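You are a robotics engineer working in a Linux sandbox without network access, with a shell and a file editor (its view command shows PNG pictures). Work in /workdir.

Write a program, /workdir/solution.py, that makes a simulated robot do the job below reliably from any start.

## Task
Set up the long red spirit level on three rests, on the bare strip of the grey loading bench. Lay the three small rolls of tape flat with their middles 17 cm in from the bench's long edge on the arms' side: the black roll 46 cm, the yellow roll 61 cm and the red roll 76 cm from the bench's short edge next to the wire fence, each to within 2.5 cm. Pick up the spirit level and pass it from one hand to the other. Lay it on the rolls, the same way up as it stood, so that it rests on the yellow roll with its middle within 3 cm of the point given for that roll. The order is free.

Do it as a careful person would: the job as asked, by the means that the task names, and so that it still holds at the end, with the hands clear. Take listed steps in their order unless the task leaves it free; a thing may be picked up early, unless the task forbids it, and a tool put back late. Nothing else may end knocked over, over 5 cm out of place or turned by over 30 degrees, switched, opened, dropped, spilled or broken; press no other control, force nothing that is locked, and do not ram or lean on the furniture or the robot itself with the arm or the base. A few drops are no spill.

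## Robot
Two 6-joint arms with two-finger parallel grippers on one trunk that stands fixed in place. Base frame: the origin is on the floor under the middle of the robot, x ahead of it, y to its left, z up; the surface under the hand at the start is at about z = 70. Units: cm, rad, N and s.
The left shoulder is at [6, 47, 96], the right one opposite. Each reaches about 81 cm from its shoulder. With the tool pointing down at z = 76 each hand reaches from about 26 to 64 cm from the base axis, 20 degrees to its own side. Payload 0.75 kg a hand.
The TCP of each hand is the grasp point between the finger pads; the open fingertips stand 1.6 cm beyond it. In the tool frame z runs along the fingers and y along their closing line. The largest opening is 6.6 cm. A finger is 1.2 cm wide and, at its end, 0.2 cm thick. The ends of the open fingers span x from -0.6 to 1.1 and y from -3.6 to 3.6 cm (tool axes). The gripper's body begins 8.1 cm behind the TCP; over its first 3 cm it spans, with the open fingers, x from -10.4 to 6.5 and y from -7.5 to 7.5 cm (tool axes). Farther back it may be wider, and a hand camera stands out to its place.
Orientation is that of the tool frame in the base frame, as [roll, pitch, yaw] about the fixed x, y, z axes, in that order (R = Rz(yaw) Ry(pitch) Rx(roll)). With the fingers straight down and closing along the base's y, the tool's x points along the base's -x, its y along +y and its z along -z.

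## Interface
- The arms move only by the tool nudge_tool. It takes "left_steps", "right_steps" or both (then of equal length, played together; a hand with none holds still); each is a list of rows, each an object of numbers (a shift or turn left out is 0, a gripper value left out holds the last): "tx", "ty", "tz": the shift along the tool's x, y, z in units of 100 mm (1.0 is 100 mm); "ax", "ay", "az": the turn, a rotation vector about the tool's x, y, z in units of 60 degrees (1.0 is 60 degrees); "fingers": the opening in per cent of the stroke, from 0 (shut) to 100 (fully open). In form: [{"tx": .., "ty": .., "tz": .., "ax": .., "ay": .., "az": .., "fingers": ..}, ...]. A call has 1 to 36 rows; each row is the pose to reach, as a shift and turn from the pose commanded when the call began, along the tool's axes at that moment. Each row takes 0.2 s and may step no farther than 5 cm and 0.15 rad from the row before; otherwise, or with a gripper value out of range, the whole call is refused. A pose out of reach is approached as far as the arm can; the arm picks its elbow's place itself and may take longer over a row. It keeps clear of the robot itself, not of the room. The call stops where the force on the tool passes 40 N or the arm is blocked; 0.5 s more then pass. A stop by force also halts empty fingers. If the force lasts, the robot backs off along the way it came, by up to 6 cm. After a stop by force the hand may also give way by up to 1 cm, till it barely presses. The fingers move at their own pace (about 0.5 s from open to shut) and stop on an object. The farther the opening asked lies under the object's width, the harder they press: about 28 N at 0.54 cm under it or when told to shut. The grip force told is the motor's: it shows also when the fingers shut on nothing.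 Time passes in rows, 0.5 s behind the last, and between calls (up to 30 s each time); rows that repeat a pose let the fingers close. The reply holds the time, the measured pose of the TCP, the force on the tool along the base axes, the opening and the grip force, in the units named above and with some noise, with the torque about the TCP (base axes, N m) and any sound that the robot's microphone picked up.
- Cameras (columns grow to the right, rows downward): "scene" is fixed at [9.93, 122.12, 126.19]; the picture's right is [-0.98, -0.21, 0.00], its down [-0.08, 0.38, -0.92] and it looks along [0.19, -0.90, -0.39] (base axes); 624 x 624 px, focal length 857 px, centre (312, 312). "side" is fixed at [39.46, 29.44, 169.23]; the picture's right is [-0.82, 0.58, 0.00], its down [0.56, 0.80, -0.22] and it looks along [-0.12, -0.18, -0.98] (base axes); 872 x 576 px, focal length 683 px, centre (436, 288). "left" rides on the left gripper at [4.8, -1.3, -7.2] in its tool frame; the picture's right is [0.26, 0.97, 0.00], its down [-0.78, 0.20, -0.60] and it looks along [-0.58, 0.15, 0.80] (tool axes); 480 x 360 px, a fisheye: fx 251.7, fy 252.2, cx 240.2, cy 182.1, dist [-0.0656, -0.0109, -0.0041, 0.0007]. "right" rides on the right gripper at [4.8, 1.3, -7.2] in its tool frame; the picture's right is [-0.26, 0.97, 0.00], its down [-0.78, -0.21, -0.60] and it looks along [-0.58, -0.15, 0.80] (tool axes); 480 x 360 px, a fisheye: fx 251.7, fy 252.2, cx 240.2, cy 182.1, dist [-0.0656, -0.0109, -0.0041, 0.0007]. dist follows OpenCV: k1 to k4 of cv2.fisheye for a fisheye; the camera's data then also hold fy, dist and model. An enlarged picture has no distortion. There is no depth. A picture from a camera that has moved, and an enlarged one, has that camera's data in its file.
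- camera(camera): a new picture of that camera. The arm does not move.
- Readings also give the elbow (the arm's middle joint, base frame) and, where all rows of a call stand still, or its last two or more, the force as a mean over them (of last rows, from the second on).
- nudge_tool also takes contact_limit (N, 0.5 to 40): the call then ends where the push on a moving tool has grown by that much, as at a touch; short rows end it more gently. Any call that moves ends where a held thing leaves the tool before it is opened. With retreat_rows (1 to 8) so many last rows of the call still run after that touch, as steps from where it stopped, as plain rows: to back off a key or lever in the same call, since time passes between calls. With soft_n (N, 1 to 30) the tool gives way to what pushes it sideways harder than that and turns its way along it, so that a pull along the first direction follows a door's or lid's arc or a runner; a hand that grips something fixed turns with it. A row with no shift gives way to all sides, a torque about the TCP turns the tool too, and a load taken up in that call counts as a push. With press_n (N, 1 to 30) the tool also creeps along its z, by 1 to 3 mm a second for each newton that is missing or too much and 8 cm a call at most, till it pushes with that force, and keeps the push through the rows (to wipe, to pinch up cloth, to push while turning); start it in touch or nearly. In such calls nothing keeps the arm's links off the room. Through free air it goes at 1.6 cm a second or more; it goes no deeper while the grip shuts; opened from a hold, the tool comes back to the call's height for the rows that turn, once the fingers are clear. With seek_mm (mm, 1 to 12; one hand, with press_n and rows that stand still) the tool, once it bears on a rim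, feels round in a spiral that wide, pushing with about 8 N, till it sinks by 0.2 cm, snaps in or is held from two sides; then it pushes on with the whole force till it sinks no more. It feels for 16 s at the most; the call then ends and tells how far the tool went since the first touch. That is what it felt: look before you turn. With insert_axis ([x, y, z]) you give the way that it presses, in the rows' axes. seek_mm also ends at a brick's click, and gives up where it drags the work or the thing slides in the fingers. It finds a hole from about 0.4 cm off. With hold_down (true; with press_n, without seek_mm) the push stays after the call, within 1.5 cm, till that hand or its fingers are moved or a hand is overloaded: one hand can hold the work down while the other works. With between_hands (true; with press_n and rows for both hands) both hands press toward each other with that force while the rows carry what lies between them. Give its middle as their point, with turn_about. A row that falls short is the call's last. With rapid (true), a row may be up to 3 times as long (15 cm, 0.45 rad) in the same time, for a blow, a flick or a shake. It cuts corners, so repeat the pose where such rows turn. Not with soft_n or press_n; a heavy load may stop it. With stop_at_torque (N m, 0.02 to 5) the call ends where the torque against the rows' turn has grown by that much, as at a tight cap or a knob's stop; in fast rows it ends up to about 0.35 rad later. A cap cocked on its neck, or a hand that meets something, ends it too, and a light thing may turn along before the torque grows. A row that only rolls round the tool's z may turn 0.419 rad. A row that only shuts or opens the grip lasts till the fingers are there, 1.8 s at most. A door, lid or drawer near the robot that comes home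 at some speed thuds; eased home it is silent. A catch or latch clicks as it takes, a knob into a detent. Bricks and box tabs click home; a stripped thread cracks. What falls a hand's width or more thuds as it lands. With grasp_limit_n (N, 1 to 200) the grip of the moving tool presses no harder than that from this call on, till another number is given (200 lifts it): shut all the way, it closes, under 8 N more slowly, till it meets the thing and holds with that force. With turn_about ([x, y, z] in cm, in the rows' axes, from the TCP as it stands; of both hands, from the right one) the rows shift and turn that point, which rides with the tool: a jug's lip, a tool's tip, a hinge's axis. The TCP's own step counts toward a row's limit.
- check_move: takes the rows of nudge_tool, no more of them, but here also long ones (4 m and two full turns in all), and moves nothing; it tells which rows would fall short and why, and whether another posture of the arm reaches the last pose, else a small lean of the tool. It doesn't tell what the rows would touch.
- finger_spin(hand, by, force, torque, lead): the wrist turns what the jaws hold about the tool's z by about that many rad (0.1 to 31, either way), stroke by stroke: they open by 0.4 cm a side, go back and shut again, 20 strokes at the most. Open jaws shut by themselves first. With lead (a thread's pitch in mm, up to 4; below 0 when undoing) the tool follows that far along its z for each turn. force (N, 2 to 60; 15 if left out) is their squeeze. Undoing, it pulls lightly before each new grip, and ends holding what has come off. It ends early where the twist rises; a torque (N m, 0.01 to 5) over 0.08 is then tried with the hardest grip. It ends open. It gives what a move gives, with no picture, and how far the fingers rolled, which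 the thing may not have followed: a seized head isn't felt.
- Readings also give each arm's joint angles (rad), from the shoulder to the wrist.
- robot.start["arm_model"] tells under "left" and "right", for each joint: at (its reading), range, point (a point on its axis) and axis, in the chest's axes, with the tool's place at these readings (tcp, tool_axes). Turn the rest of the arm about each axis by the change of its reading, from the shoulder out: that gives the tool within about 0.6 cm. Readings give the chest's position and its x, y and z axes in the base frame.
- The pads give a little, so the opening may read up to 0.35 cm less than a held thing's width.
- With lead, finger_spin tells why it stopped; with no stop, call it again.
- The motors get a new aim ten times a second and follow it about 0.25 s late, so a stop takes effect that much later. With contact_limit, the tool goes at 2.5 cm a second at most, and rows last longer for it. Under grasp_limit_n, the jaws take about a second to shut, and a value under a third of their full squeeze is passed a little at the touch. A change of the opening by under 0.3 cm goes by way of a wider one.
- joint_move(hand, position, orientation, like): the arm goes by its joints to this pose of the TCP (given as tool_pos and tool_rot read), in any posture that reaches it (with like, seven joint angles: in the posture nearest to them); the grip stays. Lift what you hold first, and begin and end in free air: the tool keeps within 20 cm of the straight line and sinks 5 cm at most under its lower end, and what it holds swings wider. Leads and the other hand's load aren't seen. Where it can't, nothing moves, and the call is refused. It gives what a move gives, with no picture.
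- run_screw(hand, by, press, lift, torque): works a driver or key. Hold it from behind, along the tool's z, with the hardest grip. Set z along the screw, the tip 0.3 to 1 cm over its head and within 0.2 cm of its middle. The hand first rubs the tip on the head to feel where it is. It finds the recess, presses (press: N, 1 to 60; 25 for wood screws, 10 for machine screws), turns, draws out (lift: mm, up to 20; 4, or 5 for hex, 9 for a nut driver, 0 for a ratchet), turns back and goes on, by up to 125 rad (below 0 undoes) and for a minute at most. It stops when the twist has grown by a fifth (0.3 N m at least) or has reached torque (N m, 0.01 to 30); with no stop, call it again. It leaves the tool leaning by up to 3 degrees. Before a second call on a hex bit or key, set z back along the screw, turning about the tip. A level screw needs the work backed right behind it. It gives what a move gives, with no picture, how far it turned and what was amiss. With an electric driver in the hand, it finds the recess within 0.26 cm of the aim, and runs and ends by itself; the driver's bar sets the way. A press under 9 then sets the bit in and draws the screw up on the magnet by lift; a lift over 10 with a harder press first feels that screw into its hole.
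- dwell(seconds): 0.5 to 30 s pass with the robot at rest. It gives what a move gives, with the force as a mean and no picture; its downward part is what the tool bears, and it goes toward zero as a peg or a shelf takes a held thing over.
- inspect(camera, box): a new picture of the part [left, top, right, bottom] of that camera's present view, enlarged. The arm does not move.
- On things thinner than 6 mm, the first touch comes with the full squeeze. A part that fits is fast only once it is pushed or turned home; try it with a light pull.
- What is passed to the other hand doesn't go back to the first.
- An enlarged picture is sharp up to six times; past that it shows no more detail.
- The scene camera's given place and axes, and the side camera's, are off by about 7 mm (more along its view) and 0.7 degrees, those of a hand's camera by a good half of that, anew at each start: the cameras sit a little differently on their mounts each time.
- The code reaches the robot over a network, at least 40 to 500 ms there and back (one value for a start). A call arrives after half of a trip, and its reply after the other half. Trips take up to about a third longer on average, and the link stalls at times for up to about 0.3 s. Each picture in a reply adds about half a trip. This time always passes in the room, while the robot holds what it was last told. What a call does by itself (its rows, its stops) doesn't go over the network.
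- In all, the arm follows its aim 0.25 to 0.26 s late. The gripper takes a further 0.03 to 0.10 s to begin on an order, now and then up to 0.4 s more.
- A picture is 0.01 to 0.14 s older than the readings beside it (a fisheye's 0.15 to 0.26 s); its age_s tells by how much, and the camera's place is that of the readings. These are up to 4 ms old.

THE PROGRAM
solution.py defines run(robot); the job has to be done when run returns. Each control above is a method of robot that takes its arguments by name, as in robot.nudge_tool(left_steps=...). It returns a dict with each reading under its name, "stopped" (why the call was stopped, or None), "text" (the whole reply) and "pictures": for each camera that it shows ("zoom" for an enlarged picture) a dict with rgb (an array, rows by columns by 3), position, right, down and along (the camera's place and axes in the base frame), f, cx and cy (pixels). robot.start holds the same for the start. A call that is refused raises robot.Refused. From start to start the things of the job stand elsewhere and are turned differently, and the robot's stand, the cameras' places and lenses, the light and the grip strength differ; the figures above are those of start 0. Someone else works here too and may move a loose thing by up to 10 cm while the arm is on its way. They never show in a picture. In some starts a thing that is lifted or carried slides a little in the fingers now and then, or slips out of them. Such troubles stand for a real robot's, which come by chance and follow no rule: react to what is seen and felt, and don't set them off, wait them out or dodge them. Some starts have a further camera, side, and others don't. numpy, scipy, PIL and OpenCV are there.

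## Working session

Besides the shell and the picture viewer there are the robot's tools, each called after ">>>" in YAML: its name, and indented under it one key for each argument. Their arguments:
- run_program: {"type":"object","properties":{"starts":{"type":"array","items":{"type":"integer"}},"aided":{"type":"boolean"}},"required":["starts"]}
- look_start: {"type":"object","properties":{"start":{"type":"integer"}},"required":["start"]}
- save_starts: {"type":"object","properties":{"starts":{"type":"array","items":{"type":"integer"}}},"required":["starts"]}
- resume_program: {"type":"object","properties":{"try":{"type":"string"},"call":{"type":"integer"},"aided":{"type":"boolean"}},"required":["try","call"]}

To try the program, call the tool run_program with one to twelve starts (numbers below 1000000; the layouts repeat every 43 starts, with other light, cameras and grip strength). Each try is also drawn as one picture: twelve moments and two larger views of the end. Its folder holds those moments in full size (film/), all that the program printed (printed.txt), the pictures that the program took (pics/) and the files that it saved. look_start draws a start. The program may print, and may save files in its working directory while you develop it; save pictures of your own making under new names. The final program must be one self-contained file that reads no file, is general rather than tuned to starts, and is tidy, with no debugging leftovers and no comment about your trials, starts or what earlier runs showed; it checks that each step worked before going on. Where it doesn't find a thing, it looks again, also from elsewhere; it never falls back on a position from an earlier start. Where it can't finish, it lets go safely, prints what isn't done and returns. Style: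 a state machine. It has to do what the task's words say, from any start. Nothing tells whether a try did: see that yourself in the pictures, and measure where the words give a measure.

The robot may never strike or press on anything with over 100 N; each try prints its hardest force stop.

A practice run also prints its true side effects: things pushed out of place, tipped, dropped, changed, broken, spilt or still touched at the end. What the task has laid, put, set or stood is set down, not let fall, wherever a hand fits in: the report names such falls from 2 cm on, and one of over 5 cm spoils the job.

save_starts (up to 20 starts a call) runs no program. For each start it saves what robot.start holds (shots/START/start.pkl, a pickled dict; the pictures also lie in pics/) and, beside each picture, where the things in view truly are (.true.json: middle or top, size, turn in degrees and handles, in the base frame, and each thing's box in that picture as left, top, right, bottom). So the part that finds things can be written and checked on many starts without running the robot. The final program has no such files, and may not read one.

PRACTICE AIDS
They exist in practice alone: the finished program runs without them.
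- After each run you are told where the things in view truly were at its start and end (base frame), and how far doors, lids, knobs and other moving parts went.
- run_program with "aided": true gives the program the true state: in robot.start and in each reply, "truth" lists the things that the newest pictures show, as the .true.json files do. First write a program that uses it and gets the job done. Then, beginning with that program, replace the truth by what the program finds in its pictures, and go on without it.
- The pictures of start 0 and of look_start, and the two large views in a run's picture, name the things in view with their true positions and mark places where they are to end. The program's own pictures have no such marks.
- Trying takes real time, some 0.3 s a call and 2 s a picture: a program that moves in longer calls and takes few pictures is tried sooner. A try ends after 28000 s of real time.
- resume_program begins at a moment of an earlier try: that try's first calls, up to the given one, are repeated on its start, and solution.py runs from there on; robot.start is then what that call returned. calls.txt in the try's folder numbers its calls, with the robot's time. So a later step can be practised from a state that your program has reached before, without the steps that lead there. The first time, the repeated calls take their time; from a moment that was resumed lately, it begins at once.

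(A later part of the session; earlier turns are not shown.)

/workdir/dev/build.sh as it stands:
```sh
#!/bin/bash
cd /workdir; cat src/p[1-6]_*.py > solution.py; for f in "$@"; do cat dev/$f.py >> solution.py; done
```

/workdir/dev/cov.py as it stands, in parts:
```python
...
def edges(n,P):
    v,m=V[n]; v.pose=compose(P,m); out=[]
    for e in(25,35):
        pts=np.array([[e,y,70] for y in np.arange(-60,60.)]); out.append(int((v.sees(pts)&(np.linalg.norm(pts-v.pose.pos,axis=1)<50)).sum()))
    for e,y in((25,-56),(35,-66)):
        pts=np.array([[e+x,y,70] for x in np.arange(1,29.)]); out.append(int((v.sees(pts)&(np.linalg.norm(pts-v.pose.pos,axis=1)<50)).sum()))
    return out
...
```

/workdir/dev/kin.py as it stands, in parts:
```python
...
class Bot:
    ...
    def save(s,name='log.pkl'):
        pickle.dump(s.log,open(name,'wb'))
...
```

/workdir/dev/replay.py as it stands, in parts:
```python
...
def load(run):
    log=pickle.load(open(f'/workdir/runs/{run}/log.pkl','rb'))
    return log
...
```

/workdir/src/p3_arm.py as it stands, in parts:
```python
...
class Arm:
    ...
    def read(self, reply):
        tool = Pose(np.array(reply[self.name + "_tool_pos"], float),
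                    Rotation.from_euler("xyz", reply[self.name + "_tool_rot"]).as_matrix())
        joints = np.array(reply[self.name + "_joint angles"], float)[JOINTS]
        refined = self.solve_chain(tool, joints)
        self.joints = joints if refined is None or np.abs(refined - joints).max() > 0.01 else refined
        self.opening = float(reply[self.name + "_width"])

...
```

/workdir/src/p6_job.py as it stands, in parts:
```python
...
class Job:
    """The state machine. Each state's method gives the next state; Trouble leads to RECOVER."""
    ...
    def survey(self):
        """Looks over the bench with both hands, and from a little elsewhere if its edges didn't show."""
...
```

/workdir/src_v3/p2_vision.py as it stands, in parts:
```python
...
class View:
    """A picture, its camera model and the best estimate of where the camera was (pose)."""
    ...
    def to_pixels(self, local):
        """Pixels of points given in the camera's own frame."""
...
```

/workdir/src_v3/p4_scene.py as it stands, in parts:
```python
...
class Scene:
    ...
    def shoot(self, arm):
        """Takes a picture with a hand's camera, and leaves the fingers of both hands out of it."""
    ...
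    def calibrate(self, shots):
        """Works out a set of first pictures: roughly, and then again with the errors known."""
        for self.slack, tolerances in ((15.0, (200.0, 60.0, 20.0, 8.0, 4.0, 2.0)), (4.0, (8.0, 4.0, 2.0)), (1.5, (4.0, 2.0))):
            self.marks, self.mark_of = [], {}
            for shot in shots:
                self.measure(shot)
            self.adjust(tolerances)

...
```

>>> run_program:
  starts: [2,25,7,12]
  aided: true

```text
start 2: the program ran to its end; ended at 230 s after 136 calls; force stops 0; side effects: none; picture: runs/013_start2/film.png
truly, at the start (base frame, cm): insulating tape middle [47.8, 20.8, 70.9], turned -38.0 degrees; loading bench bare strip top [49.5, 0.0, 70.0], turned 90.0 degrees; insulating tape middle [56.4, -32.3, 70.9], turned 12.0 degrees; insulating tape middle [48.2, -2.7, 70.9], turned -48.0 degrees; spirit level middle [36.5, -3.6, 72.6], turned 90.0 degrees; battery cell middle [78.2, 6.3, 84.7], turned 90.0 degrees; battery cell middle [78.2, 18.7, 84.7], turned 90.0 degrees; battery cell middle [78.3, -18.6, 84.7], turned 90.0 degrees; battery cell middle [78.3, -6.2, 84.7], turned 90.0 degrees; microfibre cloth middle [49.8, 46.8, 70.3], its own corners [[40.5, 56.6, 70.3], [39.9, 38.0, 70.3], [58.5, 37.3, 70.3], [59.1, 55.9, 70.3]], 100% lying open; battery cell middle [78.3, 31.2, 84.7], turned 90.0 degrees; battery cell middle [78.3, -31.2, 84.7], turned 90.0 degrees
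truly, at the end (base frame, cm): insulating tape middle [52.4, 14.8, 70.9], turned -26.0 degrees; loading bench bare strip top [49.5, 0.0, 70.0], turned 90.0 degrees; insulating tape middle [52.4, -14.7, 70.9], turned 52.0 degrees; insulating tape middle [52.3, 0.2, 70.9], turned -58.0 degrees; spirit level middle [52.5, -0.3, 74.5], turned 90.0 degrees; microfibre cloth middle [49.8, 46.8, 70.3], its own corners [[40.5, 56.6, 70.3], [39.9, 38.0, 70.3], [58.5, 37.3, 70.3], [59.1, 55.9, 70.3]], 100% lying open
PICK: the right hand doesn't hold the thing: its fingers are 0.0 cm apart
Done: the level rests on the three rolls.

start 25: the program ran to its end; ended at 215 s after 129 calls; force stops 0; side effects: none; picture: runs/013_start25/film.png
truly, at the start (base frame, cm): insulating tape middle [59.5, 26.5, 70.9], turned 19.0 degrees; loading bench bare strip top [49.5, 5.0, 70.0], turned 90.0 degrees; insulating tape middle [50.5, -15.1, 70.9], turned 25.0 degrees; insulating tape middle [54.0, -5.6, 70.9], turned 76.0 degrees; spirit level middle [38.5, 15.0, 72.6], turned 90.0 degrees; battery cell middle [78.2, 23.7, 84.7], turned 90.0 degrees; battery cell middle [78.2, 11.3, 84.7], turned 90.0 degrees
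truly, at the end (base frame, cm): insulating tape middle [52.2, 19.6, 70.9], turned 15.0 degrees; loading bench bare strip top [49.5, 5.0, 70.0], turned 90.0 degrees; insulating tape middle [52.4, -9.7, 70.9], turned 42.0 degrees; insulating tape middle [52.2, 5.0, 70.9], turned 106.0 degrees; spirit level middle [43.5, 12.0, 71.1], turned 89.0 degrees; microfibre cloth middle [49.8, 51.8, 70.3], its own corners [[40.5, 61.6, 70.3], [39.9, 43.0, 70.3], [58.5, 42.3, 70.3], [59.1, 60.9, 70.3]], 100% lying open
PICK: the left hand doesn't hold the thing: its fingers are 0.0 cm apart
CARRY: stopped in row 8 (left hand): the held thing left the tool; the commanded pose is now the measured one
No hand can make the next move.
Not done: the level is not in its place; the level has not been passed

start 7: the program ran to its end; ended at 260 s after 123 calls; force stops 0; side effects: none; picture: runs/013_start7/film.png
truly, at the start (base frame, cm): insulating tape middle [41.3, 33.8, 70.9], turned 118.0 degrees; loading bench bare strip top [49.5, 0.0, 70.0], turned 90.0 degrees; insulating tape middle [57.8, -20.9, 70.9], turned 75.0 degrees; insulating tape middle [52.5, -11.5, 70.9], turned 150.0 degrees; spirit level middle [38.1, 2.5, 72.6], turned 90.0 degrees; microfibre cloth middle [49.8, 46.8, 70.3], its own corners [[40.5, 56.6, 70.3], [39.9, 38.0, 70.3], [58.5, 37.4, 70.3], [59.1, 55.9, 70.3]], 100% lying open; battery cell middle [78.2, 18.8, 84.7], turned 90.0 degrees; battery cell middle [78.2, 6.3, 84.7], turned 90.0 degrees; battery cell middle [78.3, 31.2, 84.7], turned 90.0 degrees
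truly, at the end (base frame, cm): insulating tape middle [52.2, 6.8, 70.9], turned 147.0 degrees; loading bench bare strip top [49.5, 0.0, 70.0], turned 90.0 degrees; insulating tape middle [52.2, -22.4, 70.9], turned 68.0 degrees; insulating tape middle [52.1, -7.5, 70.9], turned 156.0 degrees; spirit level middle [52.7, -7.3, 74.5], turned 89.0 degrees; microfibre cloth middle [49.8, 46.8, 70.3], its own corners [[40.5, 56.6, 70.3], [39.9, 38.0, 70.3], [58.5, 37.4, 70.3], [59.1, 55.9, 70.3]], 100% lying open
Done: the level rests on the three rolls.

start 12: the program ran to its end; ended at 272 s after 148 calls; force stops 0; side effects: none; picture: runs/013_start12/film.png
truly, at the start (base frame, cm): insulating tape middle [55.5, 23.0, 70.9], turned 12.0 degrees; loading bench bare strip top [49.5, -5.0, 70.0], turned 90.0 degrees; insulating tape middle [46.0, -38.3, 70.9], turned -130.0 degrees; insulating tape middle [47.9, -16.0, 70.9], turned 15.0 degrees; spirit level middle [40.1, -7.0, 72.6], turned 90.0 degrees
truly, at the end (base frame, cm): insulating tape middle [52.2, 10.0, 70.9], turned 15.0 degrees; loading bench bare strip top [49.5, -5.0, 70.0], turned 90.0 degrees; insulating tape middle [52.3, -19.8, 70.9], turned -110.0 degrees; insulating tape middle [52.1, -5.0, 70.9], turned -16.0 degrees; spirit level middle [52.1, -4.9, 74.5], turned 90.0 degrees; microfibre cloth middle [49.8, 41.8, 70.3], its own corners [[40.5, 51.6, 70.3], [39.9, 33.0, 70.3], [58.5, 32.4, 70.3], [59.1, 50.9, 70.3]], 100% lying open
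CARRY: stopped in row 8 (right hand): the held thing left the tool; the commanded pose is now the measured one
Done: the level rests on the three rolls.
```

```bash
cd /workdir && head -3 runs/013_start7/notes.txt | cut -c1-400; echo; grep -v settle runs/013_start25/notes.txt | cut -c1-260
```

```text
[30] t44 SURVEY -> CHOOSE bench[ 34.51 -68.88  70.  ] -0.47 edges[12, 2] b[ 57.7 -21.6  70. ] y[ 52.5 -12.   70. ] r[41.6 33.7 70. ] l[38.3  2.1 72.6] left[ 1.   0.2 -0.4 -2.5 -0.6  2.6] right[ 0.3 -0.2  0.1 -2.3  1.1  1. ] T[41.3,33.8,70.9] T[57.8,-20.9,70.9] T[52.5,-11.5,70.9] L[38.1,2.5,72.6] y90.0 t0
[30] t44 CHOOSE -> PICK black right lean0.25 h38>28 from[ 57.7 -21.6  70. ] to[ 51.9 -23.   70. ] merit5.9 
[33]    look right b[ 57.8 -21.4  70. ] y[ 52.5 -11.9  70. ]  [] | T[41.3,33.8,70.9] T[57.8,-20.9,70.9] T[52.5,-11.5,70.9] L[38.1,2.5,72.6] y90.0 t0

[30] t33 SURVEY -> CHOOSE bench[ 35.58 -55.88  70.  ] 0.02 edges[12, 1] b[ 51.1 -15.   70. ] y[54.6 -5.5 70. ] r[60.1 26.8 70. ] l[39.3 15.8 72.5] left[ 0.9  0.1 -0.5 -3.4 -0.8  0.5] right[-1.   0.  -0.3  2.5 -0.3  0.6] T[59.5,26.5,70.9] T[50.5,-15.1,70.9] T[5
[30] t33 CHOOSE -> PICK red left lean0.25 h-32>-30 from[60.1 26.8 70. ] to[52.6 20.1 70. ] merit5.9 
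[33]    look left r[60.1 26.8 70. ]  [] | T[59.5,26.5,70.9] T[50.5,-15.1,70.9] T[54.0,-5.6,70.9] L[38.5,15.0,72.6] y90.0 t0
[36] t60 PICK -> CARRY w1.32 F32.9 held[60.3 26.6 69.9] T[59.8,26.3,71.0] tilt1 T[50.5,-15.1,70.9] T[54.0,-5.6,70.9] L[38.5,15.0,72.6] y90.0 t0
[38] t64 CARRY -> LAY w1.31 F32.3 held[52.4 20.2 72. ] T[51.9,19.9,73.0] tilt1 T[50.5,-15.1,70.9] T[54.0,-5.6,70.9] L[38.5,15.0,72.6] y90.0 t0
[46]    look left r[52.8 19.8 70. ]  [] | T[52.2,19.6,70.9] T[50.5,-15.1,70.9] T[54.0,-5.6,70.9] L[38.5,15.0,72.6] y90.0 t0
[46] t74 LAY -> CHOOSE  T[52.2,19.6,70.9] T[50.5,-15.1,70.9] T[54.0,-5.6,70.9] L[38.5,15.0,72.6] y90.0 t0
[46] t74 CHOOSE -> PICK yellow right lean0.55 h29>39 from[54.5 -5.4 70. ] to[49.6  5.1 70. ] merit5.9 
[50]    look right b[ 51. -15.  70.] y[54.5 -5.6 70. ]  [] | T[52.2,19.6,70.9] T[50.5,-15.1,70.9] T[54.0,-5.6,70.9] L[38.5,15.0,72.6] y90.0 t0
[53] t89 PICK -> CARRY w1.51 F32.9 held[54.4 -5.6 70. ] T[52.2,19.6,70.9] T[50.5,-15.1,70.9] T[54.0,-5.8,71.0] tilt1 L[38.5,15.0,72.6] y90.0 t0
[55] t93 CARRY -> LAY w1.50 F33.2 held[49.5  5.2 72.2] T[52.2,19.6,70.9] T[50.5,-15.1,70.9] T[49.1,5.0,73.2] tilt1 L[38.5,15.0,72.6] y90.0 t0
[63]    look right y[49.6  5.  70. ]  [] | T[52.2,19.6,70.9] T[50.5,-15.1,70.9] T[49.1,5.0,70.9] L[38.5,15.0,72.6] y90.0 t0
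[63] t104 LAY -> CHOOSE  T[52.2,19.6,70.9] T[50.5,-15.1,70.9] T[49.1,5.0,70.9] L[38.5,15.0,72.6] y90.0 t0
[63] t104 CHOOSE -> PICK black right lean0.25 h35>50 from[ 51. -15.  70.] to[52.5 -9.8 70. ] merit6.0 
[66]    look right b[ 51. -15.  70.]  [] | T[52.2,19.6,70.9] T[50.5,-15.1,70.9] T[49.1,5.0,70.9] L[38.5,15.0,72.6] y90.0 t0
[69] t115 PICK -> CARRY w1.36 F33.0 held[ 51.  -14.8  70.1] T[52.2,19.6,70.9] T[50.6,-15.0,71.0] T[49.1,5.0,70.9] L[38.5,15.0,72.6] y90.0 t0
[71] t119 CARRY -> LAY w1.36 F32.9 held[52.4 -9.7 72.2] T[52.2,19.6,70.9] T[52.1,-9.8,73.0] T[49.1,5.0,70.9] L[38.5,15.0,72.6] y90.0 t0
[79]    look right b[52.9 -9.6 70. ]  [] | T[52.2,19.6,70.9] T[52.4,-9.7,70.9] T[49.1,5.0,70.9] L[38.5,15.0,72.6] y90.0 t0
[79] t129 LAY -> CHOOSE  T[52.2,19.6,70.9] T[52.4,-9.7,70.9] T[49.1,5.0,70.9] L[38.5,15.0,72.6] y90.0 t0
[79] t129 CHOOSE -> PICK yellow left lean0.35 h-32>-30 from[49.6  5.  70. ] to[52.5  5.2 70. ] merit5.9 
[83]    look left y[49.7  5.2 70. ] r[52.8 19.9 70. ]  [] | T[52.2,19.6,70.9] T[52.4,-9.7,70.9] T[49.1,5.0,70.9] L[38.5,15.0,72.6] y90.0 t0
[86] pick TROUBLE the left hand doesn't hold the thing: its fingers are 0.0 cm apart
[92]    look left r[52.7 19.8 70. ]  [] | T[52.2,19.6,70.9] T[52.4,-9.7,70.9] T[47.1,-2.6,70.9] L[38.5,15.0,72.6] y90.0 t0
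[92] t152 RECOVER -> CHOOSE  T[52.2,19.6,70.9] T[52.4,-9.7,70.9] T[47.1,-2.6,70.9] L[38.5,15.0,72.6] y90.0 t0
[92] t152 CHOOSE -> FIND  
[95]    look left y[47.5 -2.5 70. ] r[52.7 19.8 70. ] l[39.  14.9 72.6] yaw89.9 tip0.0 [0] | T[52.2,19.6,70.9] T[52.4,-9.7,70.9] T[47.1,-2.6,70.9] L[38.5,15.0,72.6] y90.0 t0
[95] t156 FIND -> CHOOSE  T[52.2,19.6,70.9] T[52.4,-9.7,70.9] T[47.1,-2.6,70.9] L[38.5,15.0,72.6] y90.0 t0
[95] t156 CHOOSE -> PICK yellow left lean0.45 h-61>-30 from[47.5 -2.5 70. ] to[52.5  5.2 70. ] merit5.3 
[98]    look left b[52.9 -9.6 70. ] y[47.5 -2.4 70. ]  [] | T[52.2,19.6,70.9] T[52.4,-9.7,70.9] T[47.1,-2.6,70.9] L[38.5,15.0,72.6] y90.0 t0
[101] t166 PICK -> CARRY w1.43 F33.3 held[47.5 -2.4 69.9] T[52.2,19.6,70.9] T[52.4,-9.7,70.9] T[47.1,-2.5,71.0] L[38.5,15.0,72.6] y90.0 t0
[103] t171 CARRY -> LAY w1.44 F33.4 held[52.5  5.2 72.1] T[52.2,19.6,70.9] T[52.4,-9.7,70.9] T[52.0,5.1,73.1] L[38.5,15.0,72.6] y90.0 t0
[111]    look left y[52.7  5.1 70. ] r[52.7 19.8 70. ]  [] | T[52.2,19.6,70.9] T[52.4,-9.7,70.9] T[52.2,5.0,70.9] L[38.5,15.0,72.6] y90.0 t0
[111] t182 LAY -> CHOOSE  T[52.2,19.6,70.9] T[52.4,-9.7,70.9] T[52.2,5.0,70.9] L[38.5,15.0,72.6] y90.0 t0
[111] t182 CHOOSE -> PICK level left lean0.48 h90>90 from[39.  14.9 72.6] to[44.5 -0.  77.1] merit6.0 
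[114]    look left r[52.7 19.8 70. ] l[39.  15.1 72.6] yaw90.1 tip0.0 [0] | T[52.2,19.6,70.9] T[52.4,-9.7,70.9] T[52.2,5.0,70.9] L[38.5,15.0,72.6] y90.0 t0
[118]    look left l[38.9 15.1 72.5] yaw90.0 tip0.0 [] | T[52.2,19.6,70.9] T[52.4,-9.7,70.9] T[52.2,5.0,70.9] L[38.5,15.0,72.6] y90.0 t0
[120] t199 PICK -> CARRY w2.17 F33.0 held[39.1 15.  72.6] T[52.2,19.6,70.9] T[52.4,-9.7,70.9] T[52.2,5.0,70.9] L[38.6,15.0,72.6] y90.0 t0
[122] STOPPED stopped in row 8 (left hand): the held thing left the tool; the commanded pose is now the measured one
[122] carry TROUBLE stopped in row 8 (left hand): the held thing left the tool; the commanded pose is now the measured one
[128]    look left y[52.6  5.2 70. ] l[43.9 12.5 71.1] yaw89.0 tip1.6 [0] | T[52.2,19.6,70.9] T[52.4,-9.7,70.9] T[52.2,5.0,70.9] L[43.5,12.0,71.1] y89.0 t90
[128] t210 RECOVER -> CHOOSE  T[52.2,19.6,70.9] T[52.4,-9.7,70.9] T[52.2,5.0,70.9] L[43.5,12.0,71.1] y89.0 t90
[128] t210 CHOOSE -> FINISH  
[129] t215 FINISH -> END bench[ 35.49 -55.79  70.  ] -0.02 edges[15, 1] b[52.8 -9.5 70. ] y[52.7  5.1 70. ] r[52.7 19.8 70. ] l[43.9 12.5 71.1] left[ 1.1  0.4 -0.6 -3.4 -0.7  0.7] right[-1.  -0.2 -0.3  2.4 -0.   0.7] T[52.2,19.6,70.9] T[52.4,-9.7,70.9] T[52.2,
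```

```bash
cd /workdir && cat dev/replay.py dev/pics.py; ls runs/013_start7 runs/013_start7/pics | head -50
```

```text
# replays a logged run through the program that made it, and stores every hand picture with its calibrated pose
import sys,pickle,os,cv2,numpy as np
def load(run):
    log=pickle.load(open(f'/workdir/runs/{run}/log.pkl','rb'))
    return log
class Replay:
    class Refused(Exception): pass
    def __init__(s,log): s.log=log; s.i=0; s.start=log[0][2]
    def __getattr__(s,name):
        def call(**k):
            s.i+=1
            if s.i>=len(s.log) or s.log[s.i][0]!=name: raise StopIteration(f'diverged at {s.i}')
            r=dict(s.log[s.i][2]); r['pictures']={c:{**p,'rgb':cv2.imdecode(p['rgb'],1)} for c,p in r['pictures'].items()}
            return r
        return call
if __name__=='__main__':
    g={}; exec(open(sys.argv[1]).read().split('# ---- development wrapper')[0],g)
    for run in sys.argv[2:]:
        log=load(run); r=Replay(log); job=g['Job'](r); out=[]; sc=job.scene
        shoot=sc.shoot; follow=sc.follow_level
        def sh(arm):
            s=shoot(arm); out.append(dict(i=r.i,arm=arm.name,shot=s,free=np.packbits(s.view.free>0),guess=None,opening=arm.opening,known=sc.level and tuple(sc.level),level_rests=list(sc.level_rests))); return s
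        def fo(arm,guess):
            try: return follow(arm,guess)
            finally: out[-1]['guess']=tuple(guess)
        sc.shoot=sh; sc.follow_level=fo
        try: job.run()
        except StopIteration as e: print(e)
        for o in out:
            s=o.pop('shot'); o['pose']=tuple(s.camera()[0]); o['pic']=log[o['i']][2]['pictures'][o['arm']]; o['truth']=log[o['i']][2].get('truth'); o['area']=sc.area(); o['bench']=tuple(sc.bench)
        pickle.dump(out,open(f'/workdir/runs/{run}/views.pkl','wb')); print(run,len(out))
import sys,pickle,cv2,numpy as np
from PIL import Image
run=sys.argv[1]; log=pickle.load(open(f'runs/{run}/log.pkl','rb')); idx=list(map(int,sys.argv[2:])); T=[]
for i in idx:
    while not log[i][2]['pictures']: i-=1
    for c,p in log[i][2]['pictures'].items():
        im=cv2.resize(cv2.imdecode(p['rgb'],1),(560,420)); cv2.putText(im,f'{i} {c}',(4,16),0,0.6,(255,255,0),1); T.append(im)
while len(T)%3: T.append(0*T[0])
Image.fromarray(np.vstack([np.hstack(T[i:i+3]) for i in range(0,len(T),3)])).save('my/pics.png')
runs/013_start7:
calls.txt
film
film.png
log.pkl
notes.txt
pics
printed.txt
solution.py

runs/013_start7/pics:
000_left.json
000_left.png
000_right.json
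000_right.png
000_scene.json
000_scene.png
000_side.json
000_side.png
003_left.json
003_left.png
006_right.json
006_right.png
010_left.json
010_left.png
012_right.json
012_right.png
016_left.json
016_left.png
018_right.json
018_right.png
022_left.json
022_left.png
024_right.json
024_right.png
028_left.json
028_left.png
030_right.json
030_right.png
034_left.json
034_left.png
036_right.json
036_right.png
040_right.json
040_right.png
058_right.json
058_right.png
062_right.json
062_right.png
080_right.json
```

```bash
cd /workdir && python - <<'E'
import pickle
log=pickle.load(open('runs/013_start7/log.pkl','rb'))
print([(i,list(r['pictures'])) for i,(n,k,r) in enumerate(log[:32]) if r['pictures']])
E
python dev/pics.py 013_start7 5 10 15 20 25 30
```

```text
[(3, ['left']), (5, ['right']), (8, ['left']), (10, ['right']), (13, ['left']), (15, ['right']), (18, ['left']), (20, ['right']), (23, ['left']), (25, ['right']), (28, ['left']), (30, ['right'])]
```

View /workdir/my/pics.png

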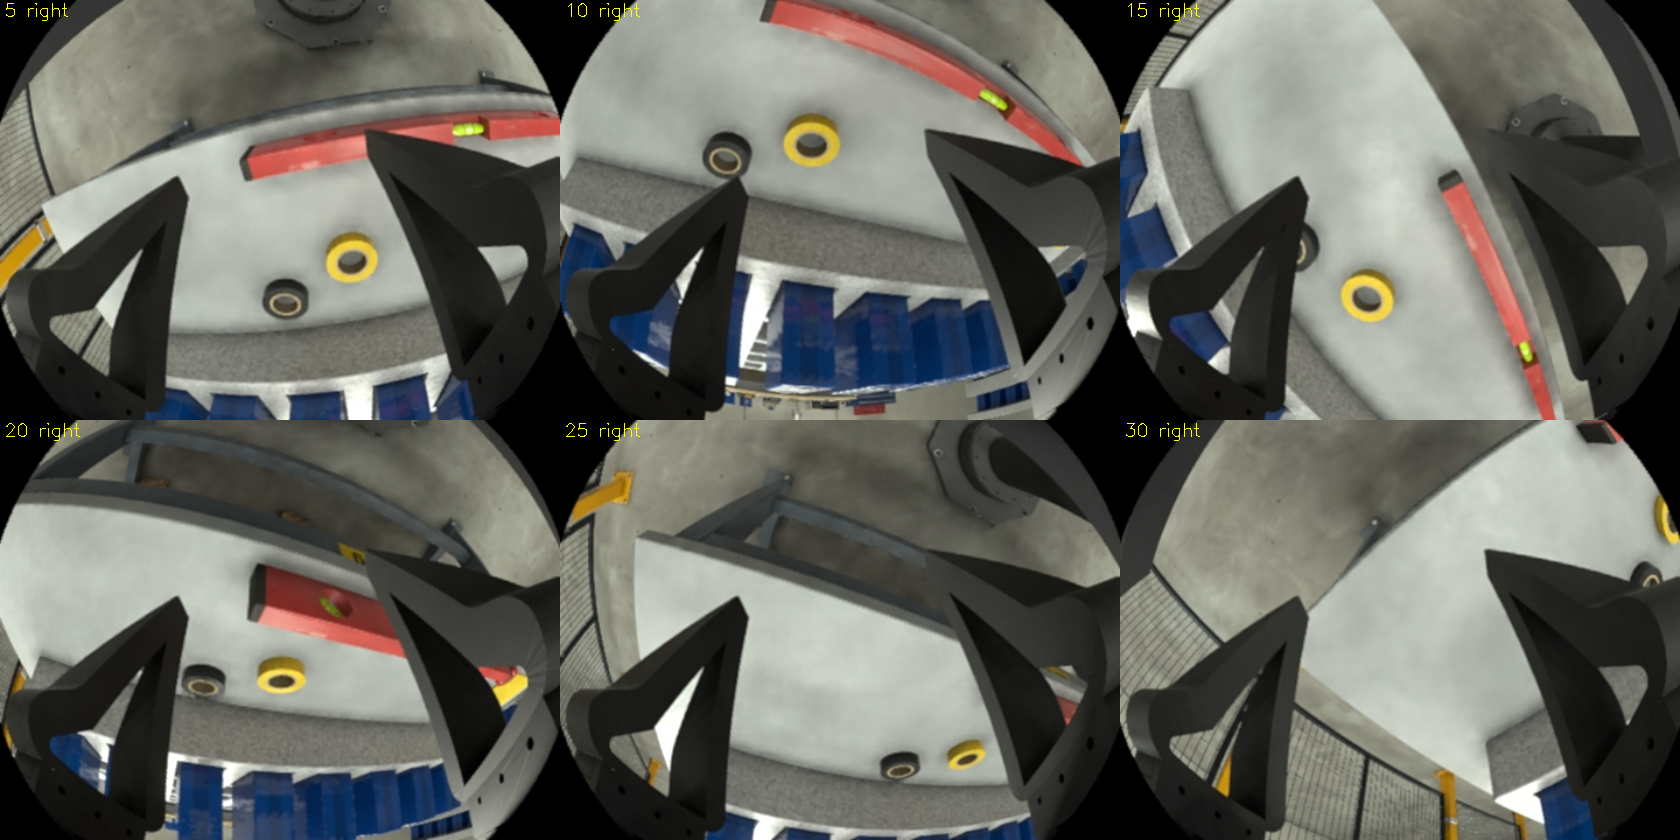

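```bash
cd /workdir && cat > dev/surv.py <<'E'
# replays the survey of logged runs through the present source
import sys,pickle,glob; sys.path.insert(0,'dev')
exec(''.join(open(f).read() for f in sorted(glob.glob('src/p[1-6]_*.py'))))
import json; np.set_printoptions(linewidth=200,suppress=True,precision=2)
L=json.load(open('dev/layouts.json'))
class R:
    class Refused(Exception): pass
def shots_of(run,limit=99):
    log=pickle.load(open(f'runs/{run}/log.pkl','rb')); r=R(); r.start=log[0][2]; job=Job(r); out=[]
    for i,(n,k,x) in enumerate(log):
        if n=='camera' and len(out)<limit:
            for a in job.body.arms: a.read(log[i-1][2])
            c=k['camera']; p=x['pictures'][c]; v=View({**p,'rgb':cv2.imdecode(p['rgb'],1)})
            job.body.picture=lambda c:v; s=job.scene.shoot(getattr(job.body,c)); s.rgb=cv2.imdecode(p['rgb'],1); out.append(s)
    return job,out,log
def draw(shots,name='my/pics.png',cols=3):
    from PIL import Image
    T=[]
    for s in shots:
        im=s.rgb.copy()
        for k,rays in s.edges.items():
            for p in s.view.to_pixels(rays): cv2.circle(im,tuple(int(v) for v in p.round()),1,(0,255,0) if k==0 else (255,0,255),-1)
        T.append(im)
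    while len(T)%cols: T.append(0*T[0])
    Image.fromarray(np.vstack([np.hstack(T[i:i+cols]) for i in range(0,len(T),cols)])).save(name)
if __name__=='__main__':
    job,shots,log=shots_of(sys.argv[1],12); job.scene.calibrate(shots); print(job.scene.bench.pos,[list(s.edges) for s in shots]); draw([shots[i] for i in (1,9,11,0,8,10)])
E
python dev/surv.py 013_start7
```

```text
[ 34.51 -68.88  70.  ] [[0], [0], [0], [0], [0], [0], [0], [0], [0], [0, 1], [0], [0, 1]]
```

View /workdir/my/pics.png

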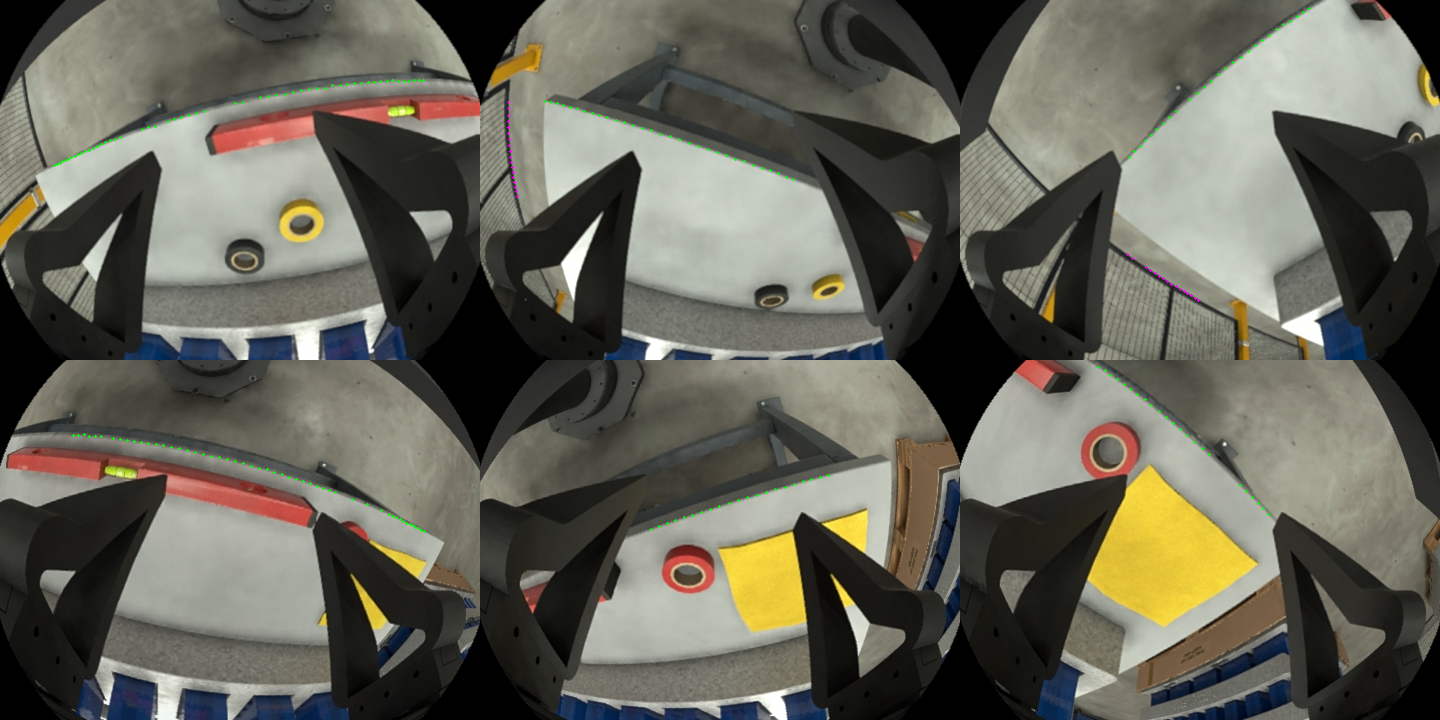

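```bash
cd /workdir && cat > dev/e6.py <<'E'


# ---- experiment: the survey alone
_run6=_run
def _run(robot):
    job=Job(robot); job.survey(); b=job.scene.bench; print('bench',b.pos.round(1))
E
dev/build.sh rec e6
```

```text
(no output)
```

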